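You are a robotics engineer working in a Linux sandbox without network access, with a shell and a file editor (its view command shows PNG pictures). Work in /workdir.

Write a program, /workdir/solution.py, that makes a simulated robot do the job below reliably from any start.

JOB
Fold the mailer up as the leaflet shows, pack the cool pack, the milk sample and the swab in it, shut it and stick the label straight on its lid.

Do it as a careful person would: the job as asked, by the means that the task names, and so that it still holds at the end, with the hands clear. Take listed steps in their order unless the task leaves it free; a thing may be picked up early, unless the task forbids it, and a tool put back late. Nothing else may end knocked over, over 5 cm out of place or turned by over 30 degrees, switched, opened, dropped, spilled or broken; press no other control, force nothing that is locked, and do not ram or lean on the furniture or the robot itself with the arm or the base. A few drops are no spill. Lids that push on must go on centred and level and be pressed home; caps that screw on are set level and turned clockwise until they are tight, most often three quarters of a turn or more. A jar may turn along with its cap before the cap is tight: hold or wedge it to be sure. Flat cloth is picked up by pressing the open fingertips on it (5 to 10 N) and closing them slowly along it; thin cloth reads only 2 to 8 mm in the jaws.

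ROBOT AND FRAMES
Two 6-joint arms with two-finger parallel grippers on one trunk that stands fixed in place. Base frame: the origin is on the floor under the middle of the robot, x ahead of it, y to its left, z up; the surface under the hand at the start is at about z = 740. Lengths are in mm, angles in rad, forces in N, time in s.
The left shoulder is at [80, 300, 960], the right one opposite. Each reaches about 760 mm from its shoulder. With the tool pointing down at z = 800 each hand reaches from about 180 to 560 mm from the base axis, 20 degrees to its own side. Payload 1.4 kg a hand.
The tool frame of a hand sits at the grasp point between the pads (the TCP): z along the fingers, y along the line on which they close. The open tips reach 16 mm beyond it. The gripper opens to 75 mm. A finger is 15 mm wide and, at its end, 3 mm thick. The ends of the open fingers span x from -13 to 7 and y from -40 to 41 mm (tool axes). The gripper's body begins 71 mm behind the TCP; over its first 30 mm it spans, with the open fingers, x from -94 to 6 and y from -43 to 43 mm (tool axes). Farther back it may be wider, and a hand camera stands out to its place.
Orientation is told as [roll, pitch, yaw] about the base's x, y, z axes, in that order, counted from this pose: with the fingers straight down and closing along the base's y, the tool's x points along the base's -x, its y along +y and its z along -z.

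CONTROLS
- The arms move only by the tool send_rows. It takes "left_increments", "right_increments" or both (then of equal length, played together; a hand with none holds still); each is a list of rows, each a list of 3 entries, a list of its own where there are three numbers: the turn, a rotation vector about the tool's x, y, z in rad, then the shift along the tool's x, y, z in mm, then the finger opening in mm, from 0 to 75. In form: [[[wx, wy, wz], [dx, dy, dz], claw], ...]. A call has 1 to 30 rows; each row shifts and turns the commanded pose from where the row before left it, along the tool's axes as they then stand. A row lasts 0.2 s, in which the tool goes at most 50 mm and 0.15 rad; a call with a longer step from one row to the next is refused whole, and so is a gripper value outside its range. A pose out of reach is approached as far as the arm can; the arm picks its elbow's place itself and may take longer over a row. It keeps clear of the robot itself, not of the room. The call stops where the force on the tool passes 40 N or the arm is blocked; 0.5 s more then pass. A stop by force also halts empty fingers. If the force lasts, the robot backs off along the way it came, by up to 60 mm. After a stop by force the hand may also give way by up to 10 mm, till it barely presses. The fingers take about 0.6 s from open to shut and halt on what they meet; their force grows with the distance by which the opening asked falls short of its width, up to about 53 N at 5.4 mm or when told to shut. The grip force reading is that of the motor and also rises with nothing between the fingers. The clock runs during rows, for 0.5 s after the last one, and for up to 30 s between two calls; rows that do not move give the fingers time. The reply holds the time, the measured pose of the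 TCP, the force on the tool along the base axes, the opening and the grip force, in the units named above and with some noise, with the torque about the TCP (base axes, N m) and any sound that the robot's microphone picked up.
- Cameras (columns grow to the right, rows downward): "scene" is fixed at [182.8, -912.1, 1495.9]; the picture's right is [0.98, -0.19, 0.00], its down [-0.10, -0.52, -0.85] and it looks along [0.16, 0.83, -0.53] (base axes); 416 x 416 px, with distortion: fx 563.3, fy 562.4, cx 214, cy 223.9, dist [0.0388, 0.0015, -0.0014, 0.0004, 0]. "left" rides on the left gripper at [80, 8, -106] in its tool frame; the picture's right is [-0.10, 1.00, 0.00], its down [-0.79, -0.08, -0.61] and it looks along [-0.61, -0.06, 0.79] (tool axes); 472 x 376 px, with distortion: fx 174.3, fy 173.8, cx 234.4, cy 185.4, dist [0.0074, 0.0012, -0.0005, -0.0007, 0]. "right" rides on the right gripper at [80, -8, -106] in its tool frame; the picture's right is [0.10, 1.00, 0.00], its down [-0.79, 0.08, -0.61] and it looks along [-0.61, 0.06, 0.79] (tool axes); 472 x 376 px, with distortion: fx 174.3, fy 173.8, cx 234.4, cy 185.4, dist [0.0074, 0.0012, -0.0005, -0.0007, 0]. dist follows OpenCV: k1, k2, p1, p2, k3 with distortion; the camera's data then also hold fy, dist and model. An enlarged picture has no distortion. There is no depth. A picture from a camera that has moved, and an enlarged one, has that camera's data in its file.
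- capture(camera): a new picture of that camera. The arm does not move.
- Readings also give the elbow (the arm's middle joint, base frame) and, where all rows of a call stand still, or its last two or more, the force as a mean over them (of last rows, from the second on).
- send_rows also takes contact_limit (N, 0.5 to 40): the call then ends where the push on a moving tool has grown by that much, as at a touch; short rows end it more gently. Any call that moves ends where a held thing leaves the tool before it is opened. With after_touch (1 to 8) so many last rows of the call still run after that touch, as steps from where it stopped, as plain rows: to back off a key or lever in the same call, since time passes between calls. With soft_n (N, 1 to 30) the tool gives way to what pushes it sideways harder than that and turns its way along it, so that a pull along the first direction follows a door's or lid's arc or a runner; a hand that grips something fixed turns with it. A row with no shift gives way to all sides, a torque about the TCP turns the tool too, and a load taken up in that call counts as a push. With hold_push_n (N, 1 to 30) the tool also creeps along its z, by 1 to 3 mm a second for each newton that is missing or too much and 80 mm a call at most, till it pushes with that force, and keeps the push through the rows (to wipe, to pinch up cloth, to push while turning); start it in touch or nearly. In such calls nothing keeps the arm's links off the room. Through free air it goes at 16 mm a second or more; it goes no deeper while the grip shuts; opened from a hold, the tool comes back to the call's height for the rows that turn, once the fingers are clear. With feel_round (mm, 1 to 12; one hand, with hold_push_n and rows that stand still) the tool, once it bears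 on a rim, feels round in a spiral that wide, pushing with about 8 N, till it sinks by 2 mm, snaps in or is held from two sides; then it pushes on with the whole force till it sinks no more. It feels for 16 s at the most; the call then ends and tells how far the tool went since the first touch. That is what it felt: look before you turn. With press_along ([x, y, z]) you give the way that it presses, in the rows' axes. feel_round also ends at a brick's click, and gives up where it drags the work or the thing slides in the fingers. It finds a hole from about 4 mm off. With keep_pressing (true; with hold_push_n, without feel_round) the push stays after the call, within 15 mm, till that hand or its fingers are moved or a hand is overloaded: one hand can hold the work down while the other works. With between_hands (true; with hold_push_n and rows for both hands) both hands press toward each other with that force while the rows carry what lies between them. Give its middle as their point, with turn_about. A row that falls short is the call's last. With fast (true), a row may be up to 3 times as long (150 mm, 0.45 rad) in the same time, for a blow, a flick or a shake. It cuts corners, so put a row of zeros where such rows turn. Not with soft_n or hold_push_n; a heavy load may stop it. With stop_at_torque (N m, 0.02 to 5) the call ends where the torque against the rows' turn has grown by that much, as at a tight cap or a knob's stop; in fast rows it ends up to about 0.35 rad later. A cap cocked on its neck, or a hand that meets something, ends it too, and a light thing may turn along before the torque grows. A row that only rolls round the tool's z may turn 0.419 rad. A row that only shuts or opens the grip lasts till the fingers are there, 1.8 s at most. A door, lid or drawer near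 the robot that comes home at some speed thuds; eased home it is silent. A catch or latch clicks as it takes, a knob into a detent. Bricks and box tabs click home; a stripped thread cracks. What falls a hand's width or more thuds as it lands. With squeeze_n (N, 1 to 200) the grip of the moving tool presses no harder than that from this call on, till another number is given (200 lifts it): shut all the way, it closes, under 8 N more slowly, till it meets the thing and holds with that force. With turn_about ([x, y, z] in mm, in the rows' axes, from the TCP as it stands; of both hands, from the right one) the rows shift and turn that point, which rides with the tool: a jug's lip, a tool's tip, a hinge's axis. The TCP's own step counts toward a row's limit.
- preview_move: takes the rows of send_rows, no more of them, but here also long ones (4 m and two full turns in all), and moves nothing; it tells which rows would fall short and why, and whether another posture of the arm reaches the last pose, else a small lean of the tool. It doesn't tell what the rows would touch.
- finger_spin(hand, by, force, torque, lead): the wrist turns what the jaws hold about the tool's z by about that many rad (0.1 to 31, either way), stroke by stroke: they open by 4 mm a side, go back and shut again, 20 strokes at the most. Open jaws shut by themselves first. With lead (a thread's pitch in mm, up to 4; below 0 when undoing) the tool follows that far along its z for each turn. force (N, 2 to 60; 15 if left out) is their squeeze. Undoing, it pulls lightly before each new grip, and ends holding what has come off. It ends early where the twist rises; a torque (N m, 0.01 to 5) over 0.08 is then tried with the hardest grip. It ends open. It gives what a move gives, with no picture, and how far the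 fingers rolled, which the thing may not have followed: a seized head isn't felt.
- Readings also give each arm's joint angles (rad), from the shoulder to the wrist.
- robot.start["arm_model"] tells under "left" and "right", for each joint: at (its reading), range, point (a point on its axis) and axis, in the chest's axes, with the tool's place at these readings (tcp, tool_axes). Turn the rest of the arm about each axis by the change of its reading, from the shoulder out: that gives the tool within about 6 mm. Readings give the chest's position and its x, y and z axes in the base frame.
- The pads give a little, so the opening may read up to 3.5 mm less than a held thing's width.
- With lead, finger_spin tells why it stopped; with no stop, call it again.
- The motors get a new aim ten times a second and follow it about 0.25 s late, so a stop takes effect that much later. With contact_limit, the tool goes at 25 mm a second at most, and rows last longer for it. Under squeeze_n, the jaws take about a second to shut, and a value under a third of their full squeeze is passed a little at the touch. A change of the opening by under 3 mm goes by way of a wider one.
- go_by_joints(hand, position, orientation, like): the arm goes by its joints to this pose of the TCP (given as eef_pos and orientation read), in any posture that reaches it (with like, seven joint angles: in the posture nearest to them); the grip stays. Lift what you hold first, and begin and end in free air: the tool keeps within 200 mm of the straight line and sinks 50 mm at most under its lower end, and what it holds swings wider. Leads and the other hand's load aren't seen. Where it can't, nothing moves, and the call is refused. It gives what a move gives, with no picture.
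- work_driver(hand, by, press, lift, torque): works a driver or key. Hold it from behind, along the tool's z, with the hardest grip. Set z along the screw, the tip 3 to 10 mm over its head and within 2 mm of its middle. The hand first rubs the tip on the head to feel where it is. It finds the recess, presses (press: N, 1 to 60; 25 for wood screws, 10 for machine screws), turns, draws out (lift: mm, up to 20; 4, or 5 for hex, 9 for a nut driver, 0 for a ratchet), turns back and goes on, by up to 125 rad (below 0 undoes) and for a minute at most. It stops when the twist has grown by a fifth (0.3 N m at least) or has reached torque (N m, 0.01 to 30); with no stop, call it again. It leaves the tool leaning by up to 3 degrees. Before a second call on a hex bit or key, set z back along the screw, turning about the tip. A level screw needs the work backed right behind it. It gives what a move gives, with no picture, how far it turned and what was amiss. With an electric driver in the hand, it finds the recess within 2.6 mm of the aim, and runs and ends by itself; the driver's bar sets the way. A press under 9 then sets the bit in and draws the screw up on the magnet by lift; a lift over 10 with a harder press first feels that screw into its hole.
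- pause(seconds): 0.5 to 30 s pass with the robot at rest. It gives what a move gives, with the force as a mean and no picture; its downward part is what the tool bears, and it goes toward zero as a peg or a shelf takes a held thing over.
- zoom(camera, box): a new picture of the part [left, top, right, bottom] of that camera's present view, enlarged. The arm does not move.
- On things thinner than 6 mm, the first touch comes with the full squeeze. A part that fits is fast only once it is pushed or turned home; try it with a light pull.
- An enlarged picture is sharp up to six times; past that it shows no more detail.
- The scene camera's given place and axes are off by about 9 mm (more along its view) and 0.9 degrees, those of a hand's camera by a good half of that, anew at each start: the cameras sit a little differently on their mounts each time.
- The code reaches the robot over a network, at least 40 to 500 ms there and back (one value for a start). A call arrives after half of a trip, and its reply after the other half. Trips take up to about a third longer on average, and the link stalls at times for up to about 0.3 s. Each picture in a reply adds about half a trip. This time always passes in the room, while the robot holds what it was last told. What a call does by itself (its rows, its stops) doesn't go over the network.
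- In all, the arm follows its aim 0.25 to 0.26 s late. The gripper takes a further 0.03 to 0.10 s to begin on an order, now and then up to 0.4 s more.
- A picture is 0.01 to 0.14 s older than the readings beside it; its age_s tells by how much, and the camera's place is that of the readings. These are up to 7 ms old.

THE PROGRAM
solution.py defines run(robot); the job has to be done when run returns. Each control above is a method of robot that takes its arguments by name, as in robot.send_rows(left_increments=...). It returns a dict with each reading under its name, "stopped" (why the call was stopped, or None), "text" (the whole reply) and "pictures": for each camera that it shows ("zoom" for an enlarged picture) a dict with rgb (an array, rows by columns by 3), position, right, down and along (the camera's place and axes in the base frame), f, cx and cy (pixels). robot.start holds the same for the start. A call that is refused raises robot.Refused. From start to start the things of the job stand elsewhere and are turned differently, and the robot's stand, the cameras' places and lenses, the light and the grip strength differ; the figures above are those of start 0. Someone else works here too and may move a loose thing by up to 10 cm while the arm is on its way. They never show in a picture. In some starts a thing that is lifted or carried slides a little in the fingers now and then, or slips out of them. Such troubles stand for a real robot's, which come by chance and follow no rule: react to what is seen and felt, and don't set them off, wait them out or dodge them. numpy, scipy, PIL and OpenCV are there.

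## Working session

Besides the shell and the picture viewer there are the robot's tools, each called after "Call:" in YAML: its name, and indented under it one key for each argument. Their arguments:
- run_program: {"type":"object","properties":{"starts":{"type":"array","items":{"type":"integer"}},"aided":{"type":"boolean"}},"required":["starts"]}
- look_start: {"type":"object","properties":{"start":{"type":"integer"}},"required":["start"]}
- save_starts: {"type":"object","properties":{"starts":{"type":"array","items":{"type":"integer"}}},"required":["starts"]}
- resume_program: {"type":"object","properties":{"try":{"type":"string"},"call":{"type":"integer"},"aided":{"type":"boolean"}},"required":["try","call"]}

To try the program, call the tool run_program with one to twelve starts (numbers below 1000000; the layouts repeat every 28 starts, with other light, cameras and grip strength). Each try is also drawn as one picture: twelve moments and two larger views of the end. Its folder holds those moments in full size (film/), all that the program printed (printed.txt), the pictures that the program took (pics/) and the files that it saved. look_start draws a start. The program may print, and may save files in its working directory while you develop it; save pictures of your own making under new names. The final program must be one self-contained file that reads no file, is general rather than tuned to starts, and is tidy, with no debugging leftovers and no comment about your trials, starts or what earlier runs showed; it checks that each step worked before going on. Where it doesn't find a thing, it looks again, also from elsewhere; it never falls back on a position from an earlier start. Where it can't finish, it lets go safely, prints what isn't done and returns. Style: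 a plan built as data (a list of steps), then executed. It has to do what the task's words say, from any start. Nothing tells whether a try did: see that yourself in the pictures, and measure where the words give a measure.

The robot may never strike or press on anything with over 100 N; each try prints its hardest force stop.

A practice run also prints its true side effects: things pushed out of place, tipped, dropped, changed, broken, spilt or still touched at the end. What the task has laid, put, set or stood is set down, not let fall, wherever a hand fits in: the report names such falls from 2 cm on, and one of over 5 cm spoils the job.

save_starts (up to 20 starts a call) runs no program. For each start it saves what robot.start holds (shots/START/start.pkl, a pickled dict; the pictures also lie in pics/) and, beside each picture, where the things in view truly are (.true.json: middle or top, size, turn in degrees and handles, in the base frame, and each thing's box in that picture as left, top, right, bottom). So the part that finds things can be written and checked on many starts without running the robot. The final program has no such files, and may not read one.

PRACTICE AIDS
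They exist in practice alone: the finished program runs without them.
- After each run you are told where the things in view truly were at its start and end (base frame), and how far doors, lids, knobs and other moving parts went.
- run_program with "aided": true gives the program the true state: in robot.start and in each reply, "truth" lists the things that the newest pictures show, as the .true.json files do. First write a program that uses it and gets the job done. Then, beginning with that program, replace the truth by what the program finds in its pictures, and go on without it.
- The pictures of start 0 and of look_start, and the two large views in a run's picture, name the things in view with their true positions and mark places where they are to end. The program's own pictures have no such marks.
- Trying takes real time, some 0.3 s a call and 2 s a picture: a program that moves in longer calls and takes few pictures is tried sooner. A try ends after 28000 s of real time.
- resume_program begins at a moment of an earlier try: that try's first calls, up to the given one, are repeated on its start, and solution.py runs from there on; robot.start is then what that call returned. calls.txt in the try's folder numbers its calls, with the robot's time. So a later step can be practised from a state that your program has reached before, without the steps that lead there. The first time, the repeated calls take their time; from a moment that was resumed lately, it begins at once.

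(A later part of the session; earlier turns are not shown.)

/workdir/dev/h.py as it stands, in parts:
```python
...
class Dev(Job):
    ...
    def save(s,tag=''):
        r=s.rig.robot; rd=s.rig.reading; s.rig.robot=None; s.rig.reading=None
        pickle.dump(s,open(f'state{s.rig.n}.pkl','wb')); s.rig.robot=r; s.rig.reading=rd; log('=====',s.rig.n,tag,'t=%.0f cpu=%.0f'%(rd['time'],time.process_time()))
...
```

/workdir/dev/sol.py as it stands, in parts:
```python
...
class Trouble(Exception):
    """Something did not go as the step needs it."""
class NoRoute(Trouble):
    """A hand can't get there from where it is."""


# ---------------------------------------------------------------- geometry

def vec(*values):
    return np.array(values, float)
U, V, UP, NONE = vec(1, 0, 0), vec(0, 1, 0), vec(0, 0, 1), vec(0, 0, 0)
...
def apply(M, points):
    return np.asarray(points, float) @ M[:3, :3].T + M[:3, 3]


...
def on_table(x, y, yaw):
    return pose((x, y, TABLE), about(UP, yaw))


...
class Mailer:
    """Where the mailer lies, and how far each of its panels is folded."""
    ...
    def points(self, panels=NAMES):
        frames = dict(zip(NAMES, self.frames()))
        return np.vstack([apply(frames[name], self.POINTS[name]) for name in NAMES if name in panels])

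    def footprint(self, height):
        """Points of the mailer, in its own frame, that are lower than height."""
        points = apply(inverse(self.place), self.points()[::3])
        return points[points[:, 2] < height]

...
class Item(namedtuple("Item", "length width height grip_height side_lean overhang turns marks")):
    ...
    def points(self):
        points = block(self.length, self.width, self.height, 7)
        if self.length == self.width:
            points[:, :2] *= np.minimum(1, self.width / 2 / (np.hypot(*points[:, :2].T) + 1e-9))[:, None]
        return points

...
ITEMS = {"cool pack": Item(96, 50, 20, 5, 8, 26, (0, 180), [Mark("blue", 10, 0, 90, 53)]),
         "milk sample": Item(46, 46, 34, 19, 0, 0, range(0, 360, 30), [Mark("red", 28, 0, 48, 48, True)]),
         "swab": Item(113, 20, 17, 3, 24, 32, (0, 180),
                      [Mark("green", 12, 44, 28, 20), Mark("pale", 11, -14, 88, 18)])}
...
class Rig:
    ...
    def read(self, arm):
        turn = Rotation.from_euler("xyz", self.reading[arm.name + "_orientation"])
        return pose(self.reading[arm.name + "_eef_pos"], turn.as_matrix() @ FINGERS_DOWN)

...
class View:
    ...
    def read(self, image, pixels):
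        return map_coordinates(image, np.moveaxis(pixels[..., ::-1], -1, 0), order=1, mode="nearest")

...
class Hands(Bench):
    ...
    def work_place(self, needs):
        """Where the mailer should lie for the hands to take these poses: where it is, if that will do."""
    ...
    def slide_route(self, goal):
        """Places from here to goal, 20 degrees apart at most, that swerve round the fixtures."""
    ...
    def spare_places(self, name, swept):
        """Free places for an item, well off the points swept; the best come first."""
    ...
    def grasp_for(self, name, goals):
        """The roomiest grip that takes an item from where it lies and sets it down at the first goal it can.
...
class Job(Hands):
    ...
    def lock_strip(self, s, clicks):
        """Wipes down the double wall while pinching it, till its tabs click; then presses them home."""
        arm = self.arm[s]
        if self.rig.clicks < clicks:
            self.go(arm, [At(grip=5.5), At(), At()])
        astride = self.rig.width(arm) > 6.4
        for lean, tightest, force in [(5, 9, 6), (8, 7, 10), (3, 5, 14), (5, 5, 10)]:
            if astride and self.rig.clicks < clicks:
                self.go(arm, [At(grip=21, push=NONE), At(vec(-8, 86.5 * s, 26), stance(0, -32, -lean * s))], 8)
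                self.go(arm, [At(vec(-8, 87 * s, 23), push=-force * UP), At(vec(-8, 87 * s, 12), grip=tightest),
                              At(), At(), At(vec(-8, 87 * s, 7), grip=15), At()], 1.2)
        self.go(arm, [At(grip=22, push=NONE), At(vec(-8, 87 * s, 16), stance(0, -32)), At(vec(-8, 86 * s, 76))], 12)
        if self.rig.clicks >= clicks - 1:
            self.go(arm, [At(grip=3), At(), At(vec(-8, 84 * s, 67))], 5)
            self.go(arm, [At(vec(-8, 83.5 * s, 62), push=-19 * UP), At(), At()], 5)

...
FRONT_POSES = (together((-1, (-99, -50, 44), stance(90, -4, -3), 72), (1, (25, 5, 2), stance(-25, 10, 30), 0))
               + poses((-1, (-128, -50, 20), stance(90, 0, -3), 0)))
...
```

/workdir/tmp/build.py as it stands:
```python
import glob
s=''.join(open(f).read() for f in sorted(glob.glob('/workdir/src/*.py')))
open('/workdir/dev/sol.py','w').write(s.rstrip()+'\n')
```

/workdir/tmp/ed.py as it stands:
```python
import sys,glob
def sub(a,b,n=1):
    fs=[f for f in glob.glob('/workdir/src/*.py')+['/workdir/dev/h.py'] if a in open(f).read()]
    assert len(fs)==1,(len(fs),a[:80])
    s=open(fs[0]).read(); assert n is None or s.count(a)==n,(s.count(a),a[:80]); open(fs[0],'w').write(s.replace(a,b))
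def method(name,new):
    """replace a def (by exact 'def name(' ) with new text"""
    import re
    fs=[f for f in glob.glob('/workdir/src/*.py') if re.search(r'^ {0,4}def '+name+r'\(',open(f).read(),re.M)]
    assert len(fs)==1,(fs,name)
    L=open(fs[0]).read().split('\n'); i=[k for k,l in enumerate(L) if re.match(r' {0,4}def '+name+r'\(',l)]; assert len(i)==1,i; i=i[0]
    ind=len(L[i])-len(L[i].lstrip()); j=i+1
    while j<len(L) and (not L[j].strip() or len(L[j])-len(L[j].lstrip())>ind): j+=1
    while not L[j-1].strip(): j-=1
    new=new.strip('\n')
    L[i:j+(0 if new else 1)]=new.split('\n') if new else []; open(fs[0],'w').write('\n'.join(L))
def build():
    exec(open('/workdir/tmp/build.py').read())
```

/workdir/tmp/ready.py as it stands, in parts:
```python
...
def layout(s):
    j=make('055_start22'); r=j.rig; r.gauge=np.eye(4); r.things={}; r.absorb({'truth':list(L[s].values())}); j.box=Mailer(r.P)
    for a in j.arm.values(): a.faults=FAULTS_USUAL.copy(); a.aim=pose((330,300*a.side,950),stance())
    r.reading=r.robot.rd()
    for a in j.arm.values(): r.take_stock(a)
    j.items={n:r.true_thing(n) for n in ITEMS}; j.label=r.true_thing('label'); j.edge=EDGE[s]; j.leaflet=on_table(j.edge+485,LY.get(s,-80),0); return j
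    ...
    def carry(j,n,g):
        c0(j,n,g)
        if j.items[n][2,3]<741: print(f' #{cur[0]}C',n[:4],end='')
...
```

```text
truly, at the start (base frame, mm): mailer middle [497.0, 70.0, 741.0], turned 103.0 degrees; cool pack middle [455.0, 439.0, 750.0], turned -50.0 degrees; mailer inside top [493.0, 69.0, 743.0], turned 103.0 degrees; milk sample middle [266.0, 327.0, 757.0], turned 23.0 degrees; swab middle [613.0, 325.0, 748.0], turned 83.0 degrees; label middle [524.0, -260.0, 815.0], turned -91.0 degrees; mailer tuck flap middle [242.0, 13.0, 741.0], turned to -0.0 degrees (shut 90.0, open 0.0); mailer left lid wing middle [346.0, -68.0, 741.0], turned to 0.0 degrees (shut 90.0, open 0.0); mailer lid middle [324.0, 31.0, 741.0], turned to -0.0 degrees (shut 90.0, open 0.0); mailer right lid wing middle [301.0, 131.0, 741.0], turned to 0.0 degrees (shut 90.0, open 0.0); mailer right back ear middle [386.0, 162.0, 741.0], turned to 0.0 degrees (shut 90.0, open 0.0); mailer left back ear middle [436.0, -60.0, 741.0], turned to 0.0 degrees (shut 90.0, open 0.0); mailer right inner wall middle [456.0, 254.0, 741.0], turned to 0.0 degrees (shut 90.0, open 0.0); mailer back wall middle [410.0, 51.0, 741.0], turned to -0.0 degrees (shut 90.0, open 0.0); mailer right wall top middle [463.0, 222.0, 741.0], turned to 0.0 degrees (shut 90.0, open 0.0); mailer right outer wall middle [470.0, 189.0, 741.0], turned to -0.0 degrees (shut 90.0, open 0.0)
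truly, at the end (base frame, mm): mailer middle [440.0, 33.0, 742.0], turned -7.0 degrees; cool pack middle [455.0, 439.0, 750.0], turned -50.0 degrees; mailer inside top [441.0, 36.0, 743.0], turned -7.0 degrees; milk sample middle [290.0, 397.0, 757.0], turned 24.0 degrees; swab middle [569.0, 356.0, 748.0], turned -1.0 degrees; label middle [524.0, -260.0, 815.0], turned -91.0 degrees; mailer left lid wing middle [360.0, 222.0, 742.0], turned to 0.5 degrees (shut 90.0, open 0.0); mailer tuck flap middle [470.0, 292.0, 742.0], turned to 0.0 degrees (shut 90.0, open 0.0); mailer lid middle [461.0, 209.0, 742.0], turned to 0.0 degrees (shut 90.0, open 0.0); mailer left back ear middle [338.0, 133.0, 742.0], turned to 0.3 degrees (shut 90.0, open 0.0); black lead middle [338.0, -480.0, 743.0]; black plug middle [457.0, -446.0, 746.0], turned -90.0 degrees; label feeder middle [562.0, -261.0, 777.0], turned -91.0 degrees; mailer back wall middle [451.0, 122.0, 742.0], turned to -0.0 degrees (shut 90.0, open 0.0); black plug middle [457.0, -514.0, 746.0], turned -90.0 degrees; mailer right lid wing middle [562.0, 198.0, 742.0], turned to 0.2 degrees (shut 90.0, open 0.0)
truly, parts that move: mailer tuck flap turns from 90 (shut) to 0 (open) degrees: -0 at the start, -0 to -0 on the way, 0 at the end; mailer left lid wing turns from 90 (shut) to 0 (open) degrees: 0 at the start, 0 to 0.5 on the way, 0.5 at the end; mailer lid turns from 90 (shut) to 0 (open) degrees: -0 at the start, -0 to -0 on the way, 0 at the end; mailer right lid wing turns from 90 (shut) to 0 (open) degrees: 0 at the start, 0 to 0.2 on the way, 0.2 at the end; mailer right back ear turns from 90 (shut) to 0 (open) degrees: 0 at the start, 0 to 0.3 on the way, 0.3 at the end; mailer left back ear turns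 from 90 (shut) to 0 (open) degrees: 0 at the start, 0 to 0.3 on the way, 0.3 at the end; mailer right inner wall turns from 90 (shut) to 0 (open) degrees: 0 at the start, 0 to 0.1 on the way, 0 at the end; mailer back wall turns from 90 (shut) to 0 (open) degrees: -0 at the start, -0 to -0 on the way, -0 at the end
Trying to lift the front wall off the table: there is no way to grip the swab.
Trying to lift the front wall off the table: there is no way to grip the swab.
Trying to lift the front wall off the table: there is no way to grip the swab.
Trying to lift the front wall off the table: there is no way to grip the swab.
Not done: lift the front wall off the table; fold the front wall up; fold the left front ear in; fold the right front ear in; stand the front wall upright; lift the left back ear; fold the left back ear; lift the right back ear; fold the right back ear; lift the left side off the table; lift the right side off the table; raise the back wall and roll the right side over its ears; roll the left side over its ears; pack the cool pack; pack the milk sample; pack the swab; fold the lid's left wing; fold the lid's right wing; fold the tuck flap; shut the lid; stick the label on the lid; make sure that the label lies straight.

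start 245: the program ran to its end; ended at 1305 s after 719 calls; force stops 0; side effects: none; picture: runs/108_start245/film.png
truly, at the start (base frame, mm): mailer middle [354.0, -103.0, 741.0], turned -91.0 degrees; cool pack middle [573.0, 236.0, 750.0], turned -77.0 degrees; mailer inside top [358.0, -103.0, 743.0], turned -91.0 degrees; milk sample middle [309.0, 293.0, 757.0], turned -122.0 degrees; swab middle [255.0, 163.0, 748.0], turned 90.0 degrees; label middle [533.0, -410.0, 815.0], turned -56.0 degrees; mailer front wall middle [265.0, -101.0, 741.0], turned to 0.0 degrees (shut 90.0, open 0.0); mailer left inner wall middle [359.0, 86.0, 741.0], turned to 0.0 degrees (shut 90.0, open 0.0); mailer right front ear middle [263.0, -214.0, 741.0], turned to -0.0 degrees (shut 90.0, open 0.0); mailer right outer wall middle [351.0, -224.0, 741.0], turned to -0.0 degrees (shut 90.0, open 0.0); mailer left wall top middle [358.0, 52.0, 741.0], turned to 0.0 degrees (shut 90.0, open 0.0); mailer right wall top middle [350.0, -258.0, 741.0], turned to 0.0 degrees (shut 90.0, open 0.0); mailer back wall middle [444.0, -105.0, 741.0], turned to -0.0 degrees (shut 90.0, open 0.0); mailer left front ear middle [269.0, 13.0, 741.0], turned to -0.0 degrees (shut 90.0, open 0.0); mailer left outer wall middle [357.0, 19.0, 741.0], turned to -0.0 degrees (shut 90.0, open 0.0); mailer right back ear middle [439.0, -219.0, 741.0], turned to 0.0 degrees (shut 90.0, open 0.0)
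truly, at the end (base frame, mm): mailer middle [373.0, -5.0, 741.0], turned -69.0 degrees; cool pack middle [384.0, -24.0, 753.0], turned 21.0 degrees; mailer inside top [377.0, -4.0, 743.0], turned -69.0 degrees; swab middle [382.0, -17.0, 771.0], turned -22.0 degrees; label middle [377.0, -14.0, 801.0], turned -69.0 degrees; mailer left wall top middle [341.0, 77.0, 803.0], turned to 89.5 degrees (shut 90.0, open 0.0); mailer right wall top middle [405.0, -87.0, 803.0], turned to 85.6 degrees (shut 90.0, open 0.0); mailer right front ear middle [372.0, -100.0, 773.0], turned to 89.5 degrees (shut 90.0, open 0.0); mailer left back ear middle [375.0, 89.0, 773.0], turned to 89.5 degrees (shut 90.0, open 0.0); mailer left outer wall middle [340.0, 80.0, 772.0], turned to 89.5 degrees (shut 90.0, open 0.0); mailer left lid wing middle [352.0, 72.0, 777.0], turned to 90.6 degrees (shut 90.0, open 0.0); mailer left inner wall middle [343.0, 73.0, 773.0], turned to 89.9 degrees (shut 90.0, open 0.0); mailer right outer wall middle [406.0, -90.0, 772.0], turned to 89.5 degrees (shut 90.0, open 0.0); mailer left front ear middle [309.0, 64.0, 773.0], turned to 89.5 degrees (shut 90.0, open 0.0); mailer right inner wall middle [403.0, -83.0, 773.0], turned to 93.7 degrees (shut 90.0, open 0.0); mailer right lid wing middle [408.0, -74.0, 777.0], turned to 95.9 degrees (shut 90.0, open 0.0)
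truly, parts that move: mailer front wall turns from 90 (shut) to 0 (open) degrees: 0 at the start, 0 to 151.3 on the way, 85.4 at the end; mailer left inner wall turns from 90 (shut) to 0 (open) degrees: 0 at the start, -0.1 to 97.5 on the way, 89.9 at the end; mailer right front ear turns from 90 (shut) to 0 (open) degrees: -0 at the start, -45.8 to 156.3 on the way, 89.5 at the end; mailer right outer wall turns from 90 (shut) to 0 (open) degrees: -0 at the start, -0 to 90.5 on the way, 89.5 at the end; mailer left wall top turns from 90 (shut) to 0 (open) degrees: 0 at the start, -1.7 to 93.9 on the way, 89.5 at the end; mailer right wall top turns from 90 (shut) to 0 (open) degrees: 0 at the start, -0.8 to 90.7 on the way, 85.6 at the end; mailer back wall turns from 90 (shut) to 0 (open) degrees: -0 at the start, -0 to 90.3 on the way, 84.2 at the end; mailer left front ear turns from 90 (shut) to 0 (open) degrees: -0 at the start, -45.8 to 146.3 on the way, 89.5 at the end
Trying to lift the front wall off the table: the front still lies on the table.

start 249: the program ran to its end; ended at 1148 s after 620 calls; force stops 0; side effects: none; picture: runs/108_start249/film.png
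truly, at the start (base frame, mm): mailer middle [430.0, 83.0, 741.0], turned -113.0 degrees; cool pack middle [614.0, 325.0, 750.0], turned 0.0 degrees; mailer inside top [434.0, 81.0, 743.0], turned -113.0 degrees; milk sample middle [425.0, 420.0, 757.0], turned -167.0 degrees; swab middle [504.0, 513.0, 748.0], turned 65.0 degrees; label middle [509.0, -223.0, 815.0], turned -116.0 degrees; black lead middle [388.0, -430.0, 743.0]; red lead middle [388.0, -540.0, 743.0]; mailer left front ear middle [393.0, 222.0, 741.0], turned to -0.0 degrees (shut 90.0, open 0.0); black plug middle [507.0, -396.0, 746.0], turned -90.0 degrees; black plug middle [507.0, -464.0, 746.0], turned -90.0 degrees; red plug middle [507.0, -506.0, 746.0], turned -90.0 degrees; mailer front wall middle [348.0, 117.0, 741.0], turned to 0.0 degrees (shut 90.0, open 0.0); mailer left wall top middle [490.0, 226.0, 741.0], turned to 0.0 degrees (shut 90.0, open 0.0); mailer left outer wall middle [477.0, 195.0, 741.0], turned to -0.0 degrees (shut 90.0, open 0.0); mailer left inner wall middle [503.0, 257.0, 741.0], turned to 0.0 degrees (shut 90.0, open 0.0)
truly, at the end (base frame, mm): mailer middle [344.0, 16.0, 741.0], turned -93.0 degrees; cool pack middle [349.0, -5.0, 753.0], turned -5.0 degrees; mailer inside top [348.0, 16.0, 743.0], turned -93.0 degrees; milk sample middle [341.0, 58.0, 760.0], turned -171.0 degrees; swab middle [344.0, 6.0, 771.0], turned -48.0 degrees; label middle [343.0, 2.0, 801.0], turned -93.0 degrees; mailer left wall top middle [349.0, 104.0, 803.0], turned to 89.8 degrees (shut 90.0, open 0.0); black lead middle [388.0, -430.0, 743.0]; mailer left front ear middle [314.0, 106.0, 773.0], turned to 89.5 degrees (shut 90.0, open 0.0); mailer left outer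 wall middle [349.0, 107.0, 772.0], turned to 89.5 degrees (shut 90.0, open 0.0); mailer right wall top middle [339.0, -71.0, 803.0], turned to 85.6 degrees (shut 90.0, open 0.0); mailer left inner wall middle [349.0, 100.0, 773.0], turned to 89.6 degrees (shut 90.0, open 0.0); mailer left lid wing middle [356.0, 93.0, 777.0], turned to 96.0 degrees (shut 90.0, open 0.0); mailer left back ear middle [385.0, 102.0, 773.0], turned to 89.5 degrees (shut 90.0, open 0.0); label feeder middle [543.0, -239.0, 777.0], turned -116.0 degrees; mailer right outer wall middle [338.0, -74.0, 772.0], turned to 89.5 degrees (shut 90.0, open 0.0)
truly, parts that move: mailer left front ear turns from 90 (shut) to 0 (open) degrees: -0 at the start, -39.7 to 145.7 on the way, 89.5 at the end; mailer front wall turns from 90 (shut) to 0 (open) degrees: 0 at the start, 0 to 149.8 on the way, 85.1 at the end; mailer left wall top turns from 90 (shut) to 0 (open) degrees: 0 at the start, -0.2 to 90.4 on the way, 89.8 at the end; mailer left outer wall turns from 90 (shut) to 0 (open) degrees: -0 at the start, -0 to 90.5 on the way, 89.5 at the end; mailer left inner wall turns from 90 (shut) to 0 (open) degrees: 0 at the start, 0 to 100.2 on the way, 89.6 at the end; mailer right inner wall turns from 90 (shut) to 0 (open) degrees: 0 at the start, -0.5 to 100.8 on the way, 93.7 at the end; mailer left back ear turns from 90 (shut) to 0 (open) degrees: 0 at the start, 0 to 149.7 on the way, 89.5 at the end; mailer back wall turns from 90 (shut) to 0 (open) degrees: -0 at the start, -0 to 90.9 on the way, 84.3 at the end
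```

View /workdir/runs/108_start242/film.png

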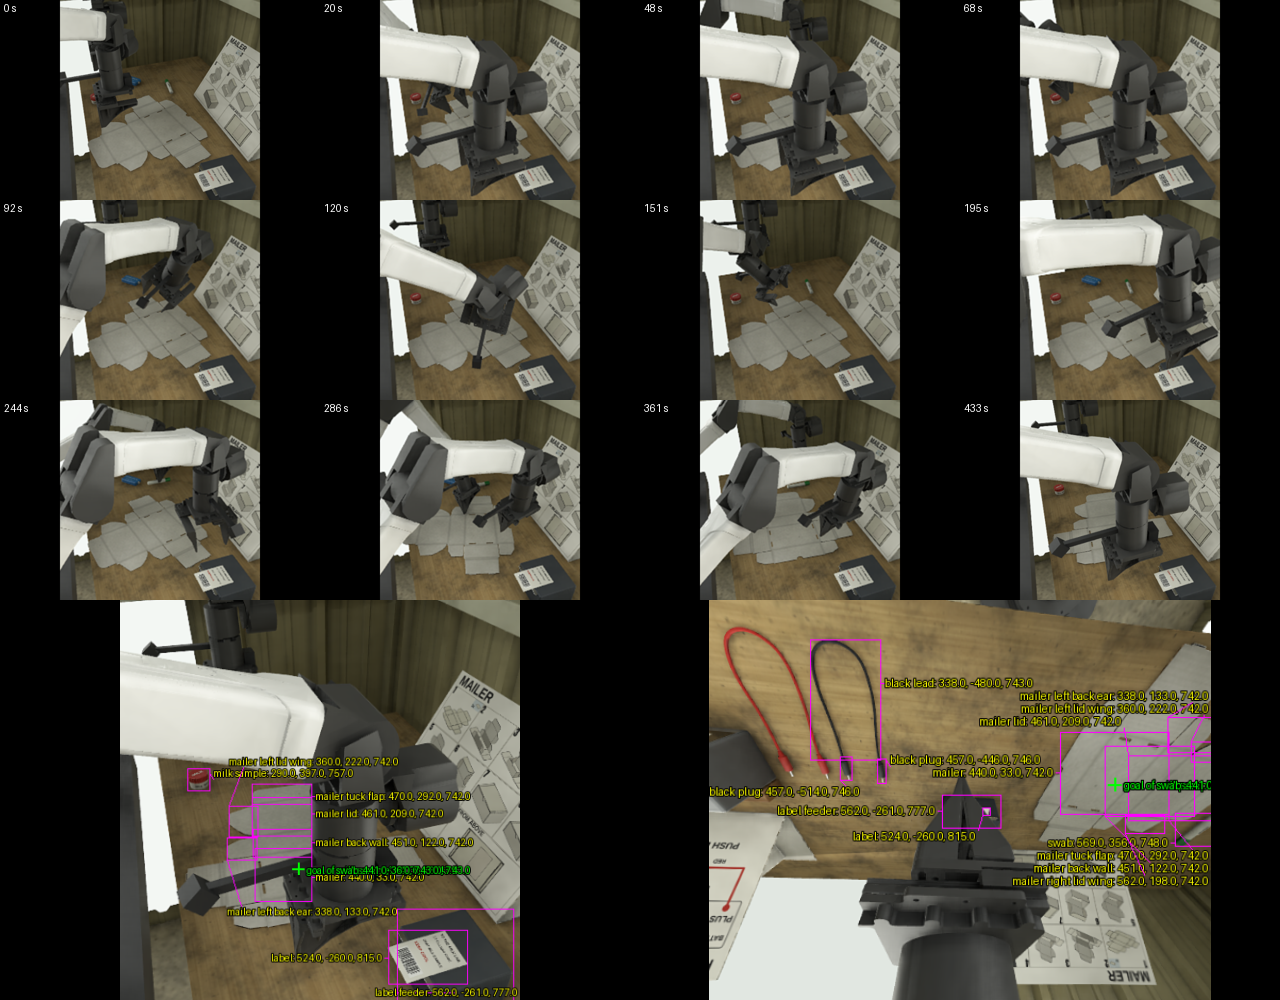

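```bash
cd /workdir; sed -n '/# -* sliding the mailer/,$p' src/g_hands.py; for s in 227 229 240; do grep -n -i "force\|stop" runs/108_start$s/calls.txt | head -4 | cut -c1-200; done; ls runs/108_start242/film; head -3 runs/108_start242/calls.txt
```

```text
    # ------------------------------------------------------------ sliding the mailer

    def fixture_gap(self):
        """A measure of how far the mailer, as it is folded now, would be from the leaflet and the feeder."""
        footprint, things = self.box.footprint(40), self.fixtures()
        things = cKDTree(things[things[:, 2] < TABLE + 15, :2])
        return lambda place: min(things.query(apply(place, footprint)[:, :2], distance_upper_bound=30)[0].min(), 30)

    def work_place(self, needs):
        """Where the mailer should lie for the hands to take these poses: where it is, if that will do."""
        gap, lying, things = self.fixture_gap(), self.box.footprint(8), cKDTree(self.fixtures())

        def margins(place):
            yield (apply(place, lying)[:, 0].min() - self.edge) / 4
            yield gap(place) - 10
            for moment in needs:
                links = None
                for s, tip, grip in moment:
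                    arm, tip = self.arm[s], place @ tip
                    yield arm.slack(arm.joints(tip @ inverse(TCP_TO_TIP)), grip).min()
                    yield arm.gap(tip, grip, things) - 12
                    if links is not None:
                        yield (arm.link_gap(tip, links) - LINK_GAP) / 2
                    links = arm.links(tip)

        best, most = self.box.place, min(margins(self.box.place)) + 3
        for place in (on_table(*numbers) for numbers in WORK_PLACES if most < 3):
            if all(margin > most + 0.5 for margin in margins(place)):
                best, most = place, min(margins(place))
        return best

    def slide_route(self, goal):
        """Places from here to goal, 20 degrees apart at most, that swerve round the fixtures."""
        gap, start = self.fixture_gap(), self.box.place
        swerves = sorted(lattice((-150, -150, 0), (150, 150, 0), 10).reshape(-1, 3), key=norm)
        short, routes = wrap(heading(goal) - heading(start)), []
        for turn in (short, short - 360 * np.sign(short)) if abs(short) > 120 else (short,):
            route, cost = [], abs(turn)
            for t in np.linspace(0, 1, 2 + int(max(abs(turn) / 20, norm((goal - start)[:3, 3]) / 80)))[1:-1]:
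                place = on_table(*(start + (goal - start) * t)[:2, 3], heading(start) + turn * t)
                swerve = next((swerve for swerve in swerves if gap(pose(swerve) @ place) > 16), swerves[-1])
                route, cost = route + [pose(swerve) @ place], cost + norm(swerve)
            routes.append((cost, route + [goal]))
        return min(routes, key=lambda found: found[0])[1]

    def slide_spot(self, s):
        """Where a hand presses on the mailer to slide it."""
        outer, lid = self.box.angles["outer", s], self.box.angles["lid"]
        if outer < 78:
            return vec(0, 106 * s if outer < 30 else 0, CARD) - 25 * U * (self.box.angles["back"] > 45)
        return vec(-40, 86 * s, 63) if lid < 80 else vec(0, 66 * s, 64)

    def slide_grip(self, arm, places):
        """A hand's pose on the mailer that it can keep through these places."""
        angles, yaw = self.box.angles, wrap(heading(blend(places[0], places[-1], 0.5)))
        turn, outward = about(UP, -yaw * (abs(yaw) > 35)), 14
        leans = np.interp(places[0][0, 3], [240, 320, 400, 540], [20, 0, 0, -20]) + vec(0, -6, 6, -12, 12, -18, -24)
        if angles["back"] > 45 and angles["lid"] < 80:
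            leans, outward = np.minimum(leans, 0) - 8, 36 if angles["wing", 1] > 20 else 14
        spot = turn @ self.slide_spot(arm.side)
        return max((pose(spot, turn @ stance(0, lean, outward * arm.side)) for lean in leans),
                   key=lambda grip: min(8, *(arm.slack(arm.posture(place @ grip), 0).min() for place in places)))

    def slide(self, route):
        """Slides the mailer through these places under two fingertips."""
        places = [self.box.place] + route
        grips = {arm: self.slide_grip(arm, places) for arm in self.arm.values()}
        for arm, grip in grips.items():
            self.press(arm, grip[:3, 3] + UP, grip[:3, :3], 5)
        paths = {arm: [] for arm in grips}
        way = max(norm((places[-1] - places[-2]) @ grip[:, 3]) for grip in grips.values())
        places[-1] = blend(places[-2], places[-1], 1 + SLIDE_LOSS + SLIDE_PLAY / way)
        for here, there in zip(places, places[1:]):
            for arm, grip in grips.items():
                A, B = (here @ grip)[:3], (there @ grip)[:3]
                paths[arm] += [At(A[:, 3] - UP, push=3 * unit(B[:, 3] - A[:, 3]) - 5 * UP), At(B[:, 3] - UP, B[:, :3])]
        self.rig.move({arm: path + [At(push=-4 * UP)] for arm, path in paths.items()}, step=8)
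        self.box.place = route[-1]
        for arm in grips:
            self.lift_off(arm)
        self.look(far=32)

    def make_ready(self, needs):
        """Brings the mailer to where the hands can take these poses, with nothing in their way."""
        for slides in range(10):
            goal = self.work_place(needs)
            way, turn = norm((goal - self.box.place)[:3, 3]), abs(wrap(heading(goal) - heading(self.box.place)))
            route = self.slide_route(goal) if way + 2 * turn > 2 + 3 * slides else []
            self.clear_away([self.box.place] + route)
            if not route:
                return
            self.slide(route[:2] if turn > 45 else route)
        raise Trouble("the mailer won't slide to where it can be worked on")

    # ------------------------------------------------------------ carrying

    def clear_away(self, places):
        """Sets aside the items that would be in the way of the mailer at any of these places."""
        footprint = self.box.footprint(70)
        swept = np.vstack([apply(place, footprint) for place in places])

        def gap(name, place):
            return cKDTree(swept[:, :2]).query(apply(place, ITEMS[name].points())[:, :2])[0].min()

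        for name, place in list(self.items.items()):
            if gap(name, place) < 35:
                spares = self.spare_places(name, swept)
                if better := [spare for spare in spares if gap(name, spare) > gap(name, place) + 15]:
                    self.carry(name, better)

    def spare_places(self, name, swept):
        """Free places for an item, well off the points swept; the best come first."""
        others = [apply(place, ITEMS[other].points()) for other, place in self.items.items() if other != name]
        swept, others = cKDTree(swept[:, :2]), cKDTree(np.vstack(others + [self.fixtures()])[:, :2])

        def cost(place):
            points = apply(place, ITEMS[name].points()[::4])[:, :2]
            gaps = swept.query(points)[0].min(), others.query(points)[0].min(), points[:, 0].min() - self.edge
            return (vec(65, 45, 25) - gaps).clip(0) @ (20, 100, 50) + place[1, 3] + abs(place[0, 3] - 400) / 2

        return sorted((on_table(x, y, 0) for x, y in SPARE_PLACES), key=cost)[:40]

    def grasp_for(self, name, goals):
        """The roomiest grip that takes an item from where it lies and sets it down at the first goal it can.

        There is none if the item is out of reach.
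        """
        item, arm, things = ITEMS[name], self.left, self.obstacles(name)
        tall = cKDTree(things[things[:, 2] > TABLE + 70])
        around = cKDTree(things[things[:, 2] > TABLE + 1])
        grasps, takes = item.grasps(), {}

        def tightness(tip, grip, rise, low, touching):
            path = [pose(UP * height) @ tip for height in (0, rise / 2, rise)]
            if not all(arm.reaches(M, 4, grip) for M in path[::2]):
                return np.inf
            gaps = vec(*(min(arm.gap(M, grip, near) for M in path) for near in (low, tall)))
            return ((10, 26) - gaps).clip(0).sum() + 8 * max(touching - gaps[0], 0)

        for least, goal in product((30, 80), goals):
            best, inside = None, cKDTree(things[things[:, 2] > goal[2, 3] + 1])
            for number, (grasp, cost) in enumerate(grasps):
                if cost < least and number not in takes:
                    takes[number] = cost + tightness(self.items[name] @ grasp, item.width + 20, 60, around, 7)
                for turn in item.turns if takes.get(number, np.inf) < least else ():
                    put = goal @ pose(R=about(UP, turn))
                    total = takes[number] + tightness(put @ grasp, item.width + 8, 76, inside, 4)
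                    if total < least:
                        best, least = (grasp, put), total - 0.5
            if best:
                return best
        if min(takes.values()) < np.inf:
            raise Trouble(f"there is no way to grip the {name}")

    def draw_near(self, name):
        """Drags an item that lies out of reach for a grip toward the arm, under the fingertips."""
        item, arm, place, things = ITEMS[name], self.left, self.items[name], self.obstacles(name)
        things, points = cKDTree(things[:, :2]), apply(place, item.points())
        bearing = np.degrees(np.arctan2(place[1, 3] - 300, place[0, 3] - 60))

        def room(way):
            return min(things.query((points + way * share)[:, :2])[0].min() for share in (0.3, 0.6, 1))

        way = max((about(UP, bearing + turn) @ (-70 * U) for turn in (0, -20, 20, -40, 40, -60, 60)),
                  key=lambda way: min(room(way), 15))
        top = place[:3, 3] + item.height * UP
        self.go_to_any(arm, [pose(top + 20 * UP, about(UP, bearing) @ stance(0, lean)) for lean in (-20, -30, -40)], 0)
        arm.engaged = True
        self.rig.move({arm: [At(top), At(top - UP, push=-4 * UP), At(top + way - UP), At(push=NONE)]}, step=6)
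        self.lift_off(arm)
        self.items[name] = pose(way) @ place

    def approach(self, name, goals):
        """Brings the open hand over an item, and makes sure from there that it still lies so."""
        item, arm = ITEMS[name], self.left
        for _ in range(4):
            self.items[name] = self.inspect(arm, name, self.items[name])
            if not (found := self.grasp_for(name, goals)):
                self.draw_near(name)
                continue
            grasp, put = found
            self.travel(arm, pose(60 * UP) @ self.items[name] @ grasp, item.width + 20)
            view = self.view(arm, apply(self.items[name], block(150, 110, 30, 60)))
            place, score = fit_marks([view], item.marks, self.items[name], (3, 2, 1))
            if score > 0.2 and norm((place - self.items[name])[:3, 3]) < 17:
                return grasp, put
        raise Trouble(f"the {name} isn't where it was seen")

    def holds(self, name):
        return abs(self.rig.width(self.left) - ITEMS[name].width) < 7

    def bring_over(self, name, grasp, goal):
        """Carries an item to above its goal, or else back to where it lay.  Tells which."""
        for put in (goal, self.items[name]):
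            rise = TABLE + (78 if put[2, 3] > TABLE + 1 else 20) - put[2, 3]
            with suppress(Trouble):
                self.travel(self.left, pose(rise * UP) @ put @ grasp, 0, but=name)
                break
        return put

    def carry(self, name, goals):
        """Picks an item up and sets it down at one of the goals; if it slips out, it is picked up anew."""
        item, arm, rig = ITEMS[name], self.left, self.rig
        for _ in range(4):
            grasp, put = self.approach(name, goals)
            take = self.items[name] @ grasp
            arm.engaged = True
            rig.move({arm: [At(take[:3, 3], take[:3, :3]), At(), At(grip=item.width), At(grip=0), At(), At(), At()]},
                     step=8, squeeze_n=25)
            grasp = grasp @ pose(U * (inverse(take) @ rig.tip(arm))[0, 3])
            rig.move({arm: [At(take[:3, 3] + 25 * UP)]}, step=12)
            if self.holds(name):
                arm.load = apply(inverse(grasp), item.points())
                put = self.bring_over(name, grasp, put)
            if delivered := self.holds(name):
                place = put @ grasp
                rig.move({arm: [At(place[:3, 3] + 8 * UP), At()]}, step=10)
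                short = (place - rig.tip(arm))[:3, 3] * (0.7, 0.7, 0)
                rig.move({arm: [At(place[:3, 3] + short, push=-3 * UP), At()]}, step=3)
                self.items[name] = put
            arm.load, here = NO_POINTS, arm.aim[:3, 3]
            rig.move({arm: [At(grip=item.width + 8, push=NONE), At(), At()]}, squeeze_n=200)
            rig.move({arm: [At(here + 20 * UP), At(vec(*here[:2], max(here[2] + 20, TABLE + 85)))]}, step=12)
            arm.engaged = False
            if delivered:
                return
        raise Trouble(f"the {name} keeps slipping")
00_0s.png
01_20s.png
02_48s.png
03_68s.png
04_92s.png
05_120s.png
06_151s.png
07_195s.png
08_244s.png
09_286s.png
10_361s.png
11_433s.png
1 0.2 s capture
2 0.7 s capture
3 1.2 s capture
```

```bash
cd /workdir; cat tmp/ready.py | cut -c1-220; sed -n '/def obstacles/,/def travel/p' src/f_bench.py; cat src/c_things.py | sed -n 1,42p
```

```text
import sys; sys.path.insert(0,'/workdir/dev')
from dry import *
L=pickle.load(open('/workdir/tmp/layouts.pkl','rb'))
EDGE={k:e for e,ks in {100:[2],150:[1,4,5,13,24,26,27],200:[0,7,10,11,12,17,18,19,20,21],250:[3,6,8,14,15,22,23,25],300:[9,16]}.items() for k in ks}
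LY={18:15,2:-164,20:-171,22:-50,25:-9,9:-65}
def layout(s):
    j=make('055_start22'); r=j.rig; r.gauge=np.eye(4); r.things={}; r.absorb({'truth':list(L[s].values())}); j.box=Mailer(r.P)
    for a in j.arm.values(): a.faults=FAULTS_USUAL.copy(); a.aim=pose((330,300*a.side,950),stance())
    r.reading=r.robot.rd()
    for a in j.arm.values(): r.take_stock(a)
    j.items={n:r.true_thing(n) for n in ITEMS}; j.label=r.true_thing('label'); j.edge=EDGE[s]; j.leaflet=on_table(j.edge+485,LY.get(s,-80),0); return j
if __name__=='__main__':
  for s in map(int,sys.argv[1:]):
    try: j=layout(s)
    except KeyError as e: print('==',s,'missing',e); continue
    s0=Job.slide; c0=Job.carry; cur=[0]
    def slide(j,route): s0(j,route); print(f' #{cur[0]}S'+re.sub(r'\.\d','',xyy(route[-1])),end='')
    def carry(j,n,g):
        c0(j,n,g)
        if j.items[n][2,3]<741: print(f' #{cur[0]}C',n[:4],end='')
    g0=Job.grasp_for
    def gf(j,n,G):
        f=g0(j,n,G)
        if not f: print(' DRAW',end=''); return f
        g,p=f; th=j.obstacles(n); print(' g%.0f'%j.left.gap(p@g,ITEMS[n].width+8,cKDTree(th[th[:,2]>p[2,3]+1])),end=''); return g,p
    Dry.grasp_for=gf; Dry.slide=slide; Dry.carry=carry; t=time.process_time(); print('==',s,'e',j.edge,re.sub(r'\.\d','',xyy(j.box.place)),end='')
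    for cur[0],st in list(enumerate(PLAN))[2:int(os.environ.get('N',99))]:
        try:
            if st.needs: j.make_ready(st.needs)
            P=j.box.place; st.action(j,*st.arguments)
            if P is not j.box.place: print(f' #{cur[0]}M'+re.sub(r'\.\d','',xyy(j.box.place)),end='')
        except Trouble: print(f'\n    FAIL #{cur[0]}',re.sub(r':\d+','',blame())[4:150],end=''); break
    print(' cpu',round(time.process_time()-t),flush=True)
    def obstacles(self, but=None):
        places = self.items | {name: self.box.place @ place for name, place in self.packed.items()}
        items = [apply(place, ITEMS[name].points()) for name, place in places.items() if name != but]
        return np.vstack([self.fixtures()] + items + ([self.box.points()] if self.box else []))

    def travel(self, arm, goal, grip=None, but=None):
# ---------------------------------------------------------------- the things to pack

class Mark(namedtuple("Mark", "colour height middle length width round outlined", defaults=[False, True])):
    """A coloured part of a thing, as seen from above; middle is along the thing's x."""

    def distance(self, points):
        """From the part's outline; below zero inside it."""
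        corner = self.width / 2 if self.round else 2
        beyond = abs(points - (self.middle, 0)) - (self.length / 2, self.width / 2) + corner
        return np.linalg.norm(beyond.clip(0), axis=-1) + beyond.max(-1).clip(None, 0) - corner


class Item(namedtuple("Item", "length width height grip_height side_lean overhang turns marks")):
    """An item's frame is under its middle, with x along its length."""

    def points(self):
        points = block(self.length, self.width, self.height, 7)
        if self.length == self.width:
            points[:, :2] *= np.minimum(1, self.width / 2 / (np.hypot(*points[:, :2].T) + 1e-9))[:, None]
        return points

    def grasps(self):
        """Poses of the fingertips on the item, each with a cost, the most natural first."""
        grasps = []
        for yaw in self.turns:
            for back in range(-30, 41, 10):
                for side in np.arange(-self.side_lean, self.side_lean + 1, 8):
                    for along in (0, -10, 10, -self.overhang, self.overhang) if self.overhang else (0,):
                        R = about(UP, yaw) @ stance(0, -back, side)
                        z = self.grip_height + self.width / 2 * abs(sin(side))
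                        p = R[:, 2] * (z - self.height / 2) / R[2, 2] + about(UP, yaw) @ vec(along, 0, self.height / 2)
                        grasps.append((pose(p, R), abs(back) / 15 + abs(side) / 4 + (along / 9) ** 2))
        return sorted(grasps, key=lambda grasp: grasp[1])


ITEMS = {"cool pack": Item(96, 50, 20, 5, 8, 26, (0, 180), [Mark("blue", 10, 0, 90, 53)]),
         "milk sample": Item(46, 46, 34, 19, 0, 0, range(0, 360, 30), [Mark("red", 28, 0, 48, 48, True)]),
         "swab": Item(113, 20, 17, 3, 24, 32, (0, 180),
                      [Mark("green", 12, 44, 28, 20), Mark("pale", 11, -14, 88, 18)])}
PACKED = {"cool pack": pose((4, -27, CARD)),
          "milk sample": pose((-2, 38, CARD)),
          "swab": pose((0, -17, CARD + 20), about(UP, -45))}
```

```bash
cd /workdir; grep -h "edge" runs/*_start{18,46,74,102,130,158}/brief.txt 2>/dev/null | tail -5; cat > tmp/s242.py <<'EOF'
import sys; sys.path.insert(0,'/workdir/dev')
from ready import *
j=layout(18)
j.box=Mailer(on_table(440,33,83)); j.items={'cool pack':on_table(455,439,-50),'milk sample':on_table(290,397,24),'swab':on_table(569,356,-1)}
print({n:xyy(p) for n,p in layout(18).items.items()},xyy(j.leaflet))
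goal=j.work_place(FRONT_POSES); route=j.slide_route(goal); print([xyy(p) for p in route])
fp=j.box.footprint(70); swept=np.vstack([apply(p,fp) for p in [j.box.place]+route]); T=cKDTree(swept[:,:2])
for n,p in j.items.items(): print(n,T.query(apply(p,ITEMS[n].points())[:,:2])[0].min())
sp=j.spare_places('swab',swept); g=lambda p:T.query(apply(p,ITEMS['swab'].points())[:,:2])[0].min()
print([(xyy(p),round(g(p))) for p in sp[:40]])
better=[p for p in sp if g(p)>g(j.items['swab'])+15]
try: f=j.grasp_for('swab',better); print(f and xyy(f[1]))
except Trouble as e: print(e)
EOF
cd tmp; time python s242.py
```

```text
edge 195.0 leaflet (685.0,20.0,0.0) cool(-2.4,0.8,179.8) milk(-2.1,0.9,-23.2) swab(0.3,4.4,-3.2)
edge 195.0 leaflet (685.0,20.0,0.0) cool(-2.4,2.0,179.7) milk(-1.0,1.8,-23.3) swab(0.9,3.8,-3.3)
{'cool pack': '(455.0,439.0,-50.0)', 'milk sample': '(266.0,327.0,23.0)', 'swab': '(613.0,325.0,83.0)'} (685.0,15.0,0.0)
['(426.0,29.4,66.4)', '(412.0,25.8,49.8)', '(388.0,22.2,33.2)', '(364.0,18.6,16.6)', '(370.0,15.0,0.0)']
cool pack 60.19460161935726
milk sample 111.4187159124416
swab 27.854848863670608
[('(280.0,320.0,0.0)', 49), ('(300.0,320.0,0.0)', 41), ('(280.0,300.0,0.0)', 29), ('(300.0,300.0,0.0)', 24), ('(320.0,320.0,0.0)', 21), ('(320.0,300.0,0.0)', 18), ('(400.0,200.0,0.0)', 0), ('(380.0,200.0,0.0)', 0), ('(420.0,200.0,0.0)', 0), ('(400.0,220.0,0.0)', 0), ('(440.0,200.0,0.0)', 0), ('(420.0,220.0,0.0)', 0), ('(400.0,240.0,0.0)', 1), ('(460.0,200.0,0.0)', 0), ('(360.0,200.0,0.0)', 0), ('(340.0,200.0,0.0)', 0), ('(320.0,280.0,0.0)', 4), ('(320.0,200.0,0.0)', 0), ('(380.0,220.0,0.0)', 0), ('(480.0,200.0,0.0)', 1), ('(360.0,220.0,0.0)', 0), ('(280.0,280.0,0.0)', 9), ('(500.0,200.0,0.0)', 1), ('(440.0,220.0,0.0)', 0), ('(300.0,200.0,0.0)', 0), ('(560.0,340.0,0.0)', 9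), ('(420.0,240.0,0.0)', 1), ('(380.0,240.0,0.0)', 1), ('(300.0,280.0,0.0)', 5), ('(480.0,220.0,0.0)', 0), ('(340.0,220.0,0.0)', 0), ('(360.0,240.0,0.0)', 0), ('(540.0,340.0,0.0)', 8), ('(520.0,200.0,0.0)', 1), ('(460.0,220.0,0.0)', 0), ('(340.0,260.0,0.0)', 0), ('(400.0,260.0,0.0)', 0), ('(500.0,220.0,0.0)', 0), ('(440.0,240.0,0.0)', 0), ('(380.0,260.0,0.0)', 0)]
there is no way to grip the swab
real	0m3.328s
user	0m3.374s
sys	0m0.052s
```

```bash
cd /workdir; cat > tmp/e.py <<'EOF'
from ed import *
sub('''    """A hand can't get there from where it is."""
''','''    """A hand can't get there from where it is."""


class NoGrip(Trouble):
    """No grip both takes an item and sets it down."""
''')
sub('''raise Trouble(f"there is no way to grip the {name}")''','''raise NoGrip(f"there is no way to grip the {name}")''')
sub('''                    self.carry(name, better)
''','''                    with suppress(NoGrip):
                        self.carry(name, better)
''')
sub('''        """Sets aside the items that would be in the way of the mailer at any of these places."""''','''        """Sets aside, where there is room, the items that the mailer would come near at any of these places."""''')
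sub("push=-19 * UP)","push=-17 * UP)")
build()
EOF
cd tmp; python e.py; cat > s242b.py <<'EOF'
import sys; sys.path.insert(0,'/workdir/dev')
import ready
from ready import *
l0=layout
def lay(s):
    j=l0(18); j.box=Mailer(on_table(440,33,83)); j.items={'cool pack':on_table(455,439,-50),'milk sample':on_table(290,397,24),'swab':on_table(569,356,-1)}; return j
src=open('ready.py').read().split("if __name__=='__main__':")[1]
layout=lay; sys.argv=['',18]
exec('if 1:'+src)
EOF
(timeout 250 python s242b.py | tail -3) & 
cd ..; python - <<'EOF'
from PIL import Image
S=[227,229,230,232,233,235,238,239,240,245,249]
W=Image.new('RGB',(4*400,3*400))
for i,s in enumerate(S):
    im=Image.open(f'/workdir/runs/108_start{s}/film/'+sorted(__import__('os').listdir(f'/workdir/runs/108_start{s}/film'))[-1]).convert('RGB')
    w,h=im.size; W.paste(im.crop((w*0.1,h*0.35,w*0.7,h*0.95)).resize((400,400),Image.LANCZOS),(i%4*400,i//4*400))
W.save('/workdir/tmp/ends108.png')
EOF
wait
```

```text
== 18 e 200 (440,33,83) #2S(412,25,49) #4S(364,18,16) #12S(360,15,0) #13M(360,15,0) #14M(360,15,0) g9 g4 g4 cpu 68
```

View /workdir/tmp/ends108.png

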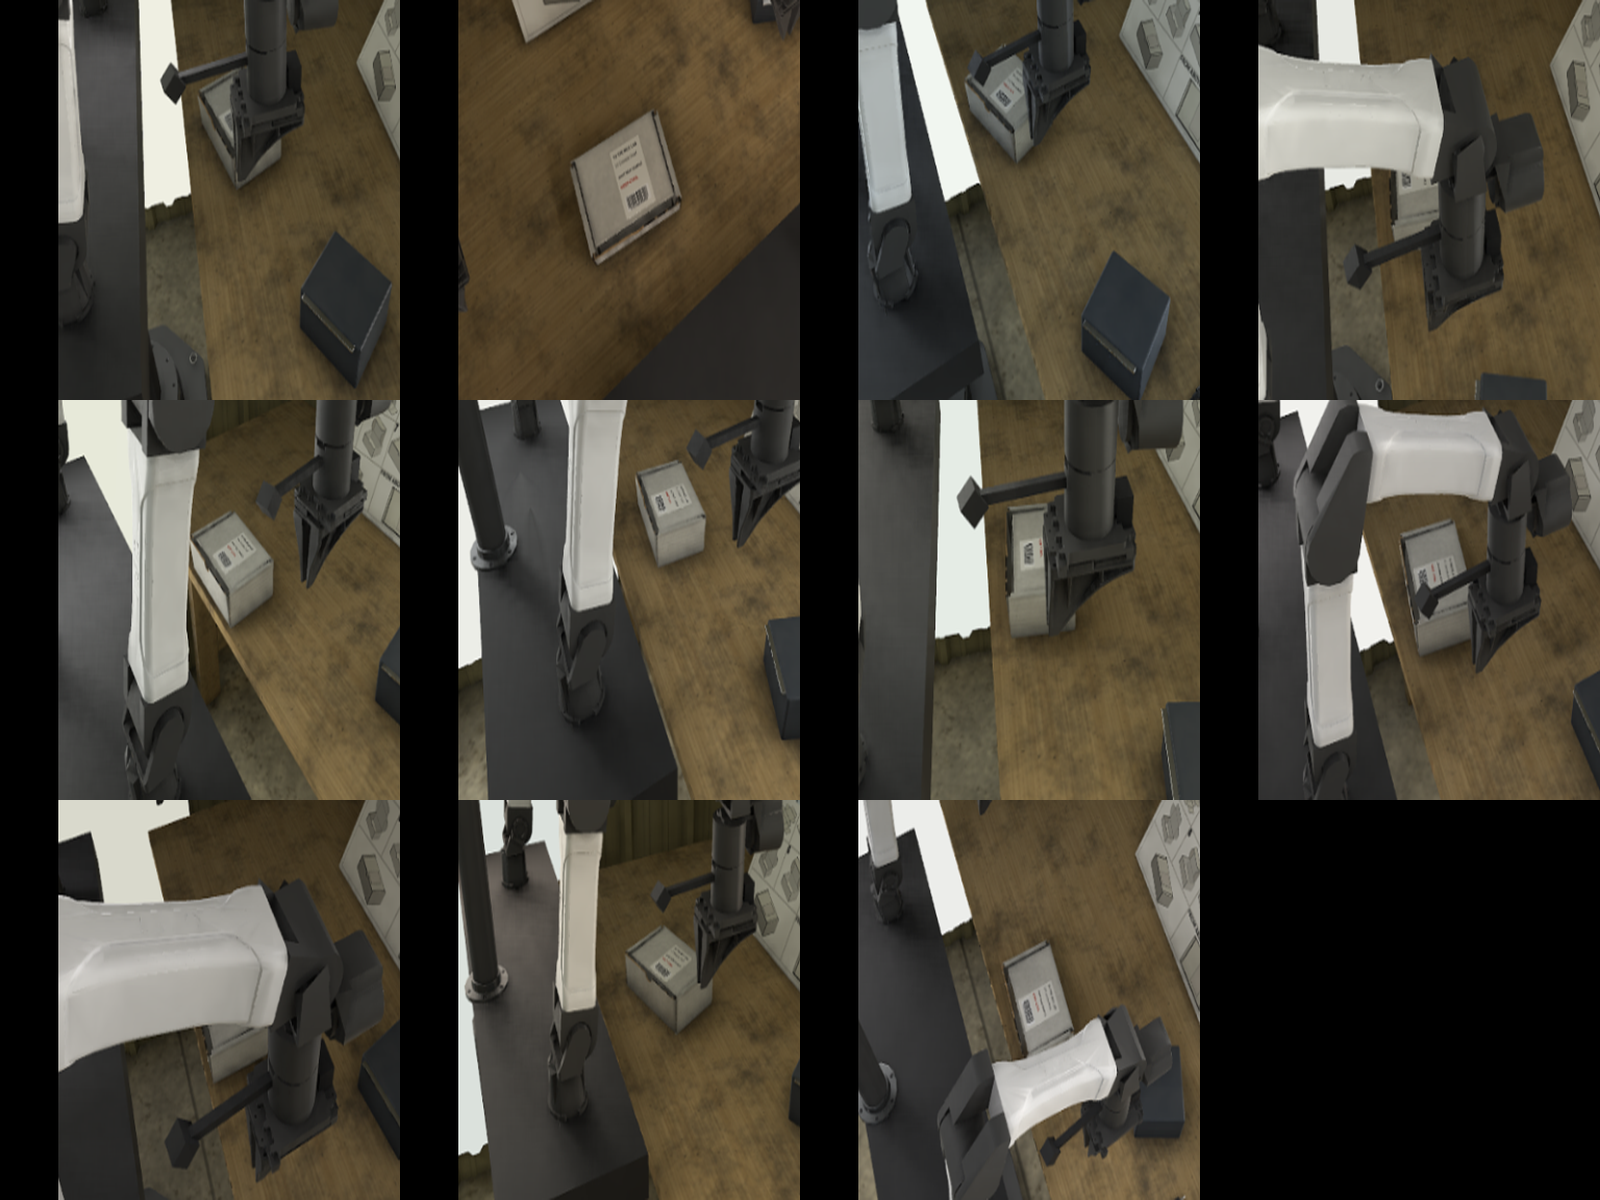

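```bash
cd /workdir; cp dev/sol.py solution.py; cp dev/sol.py tmp/sol_C.py; python -c "import solution; print(len(solution.PLAN))"; rm -rf __pycache__
```

```text
24
```

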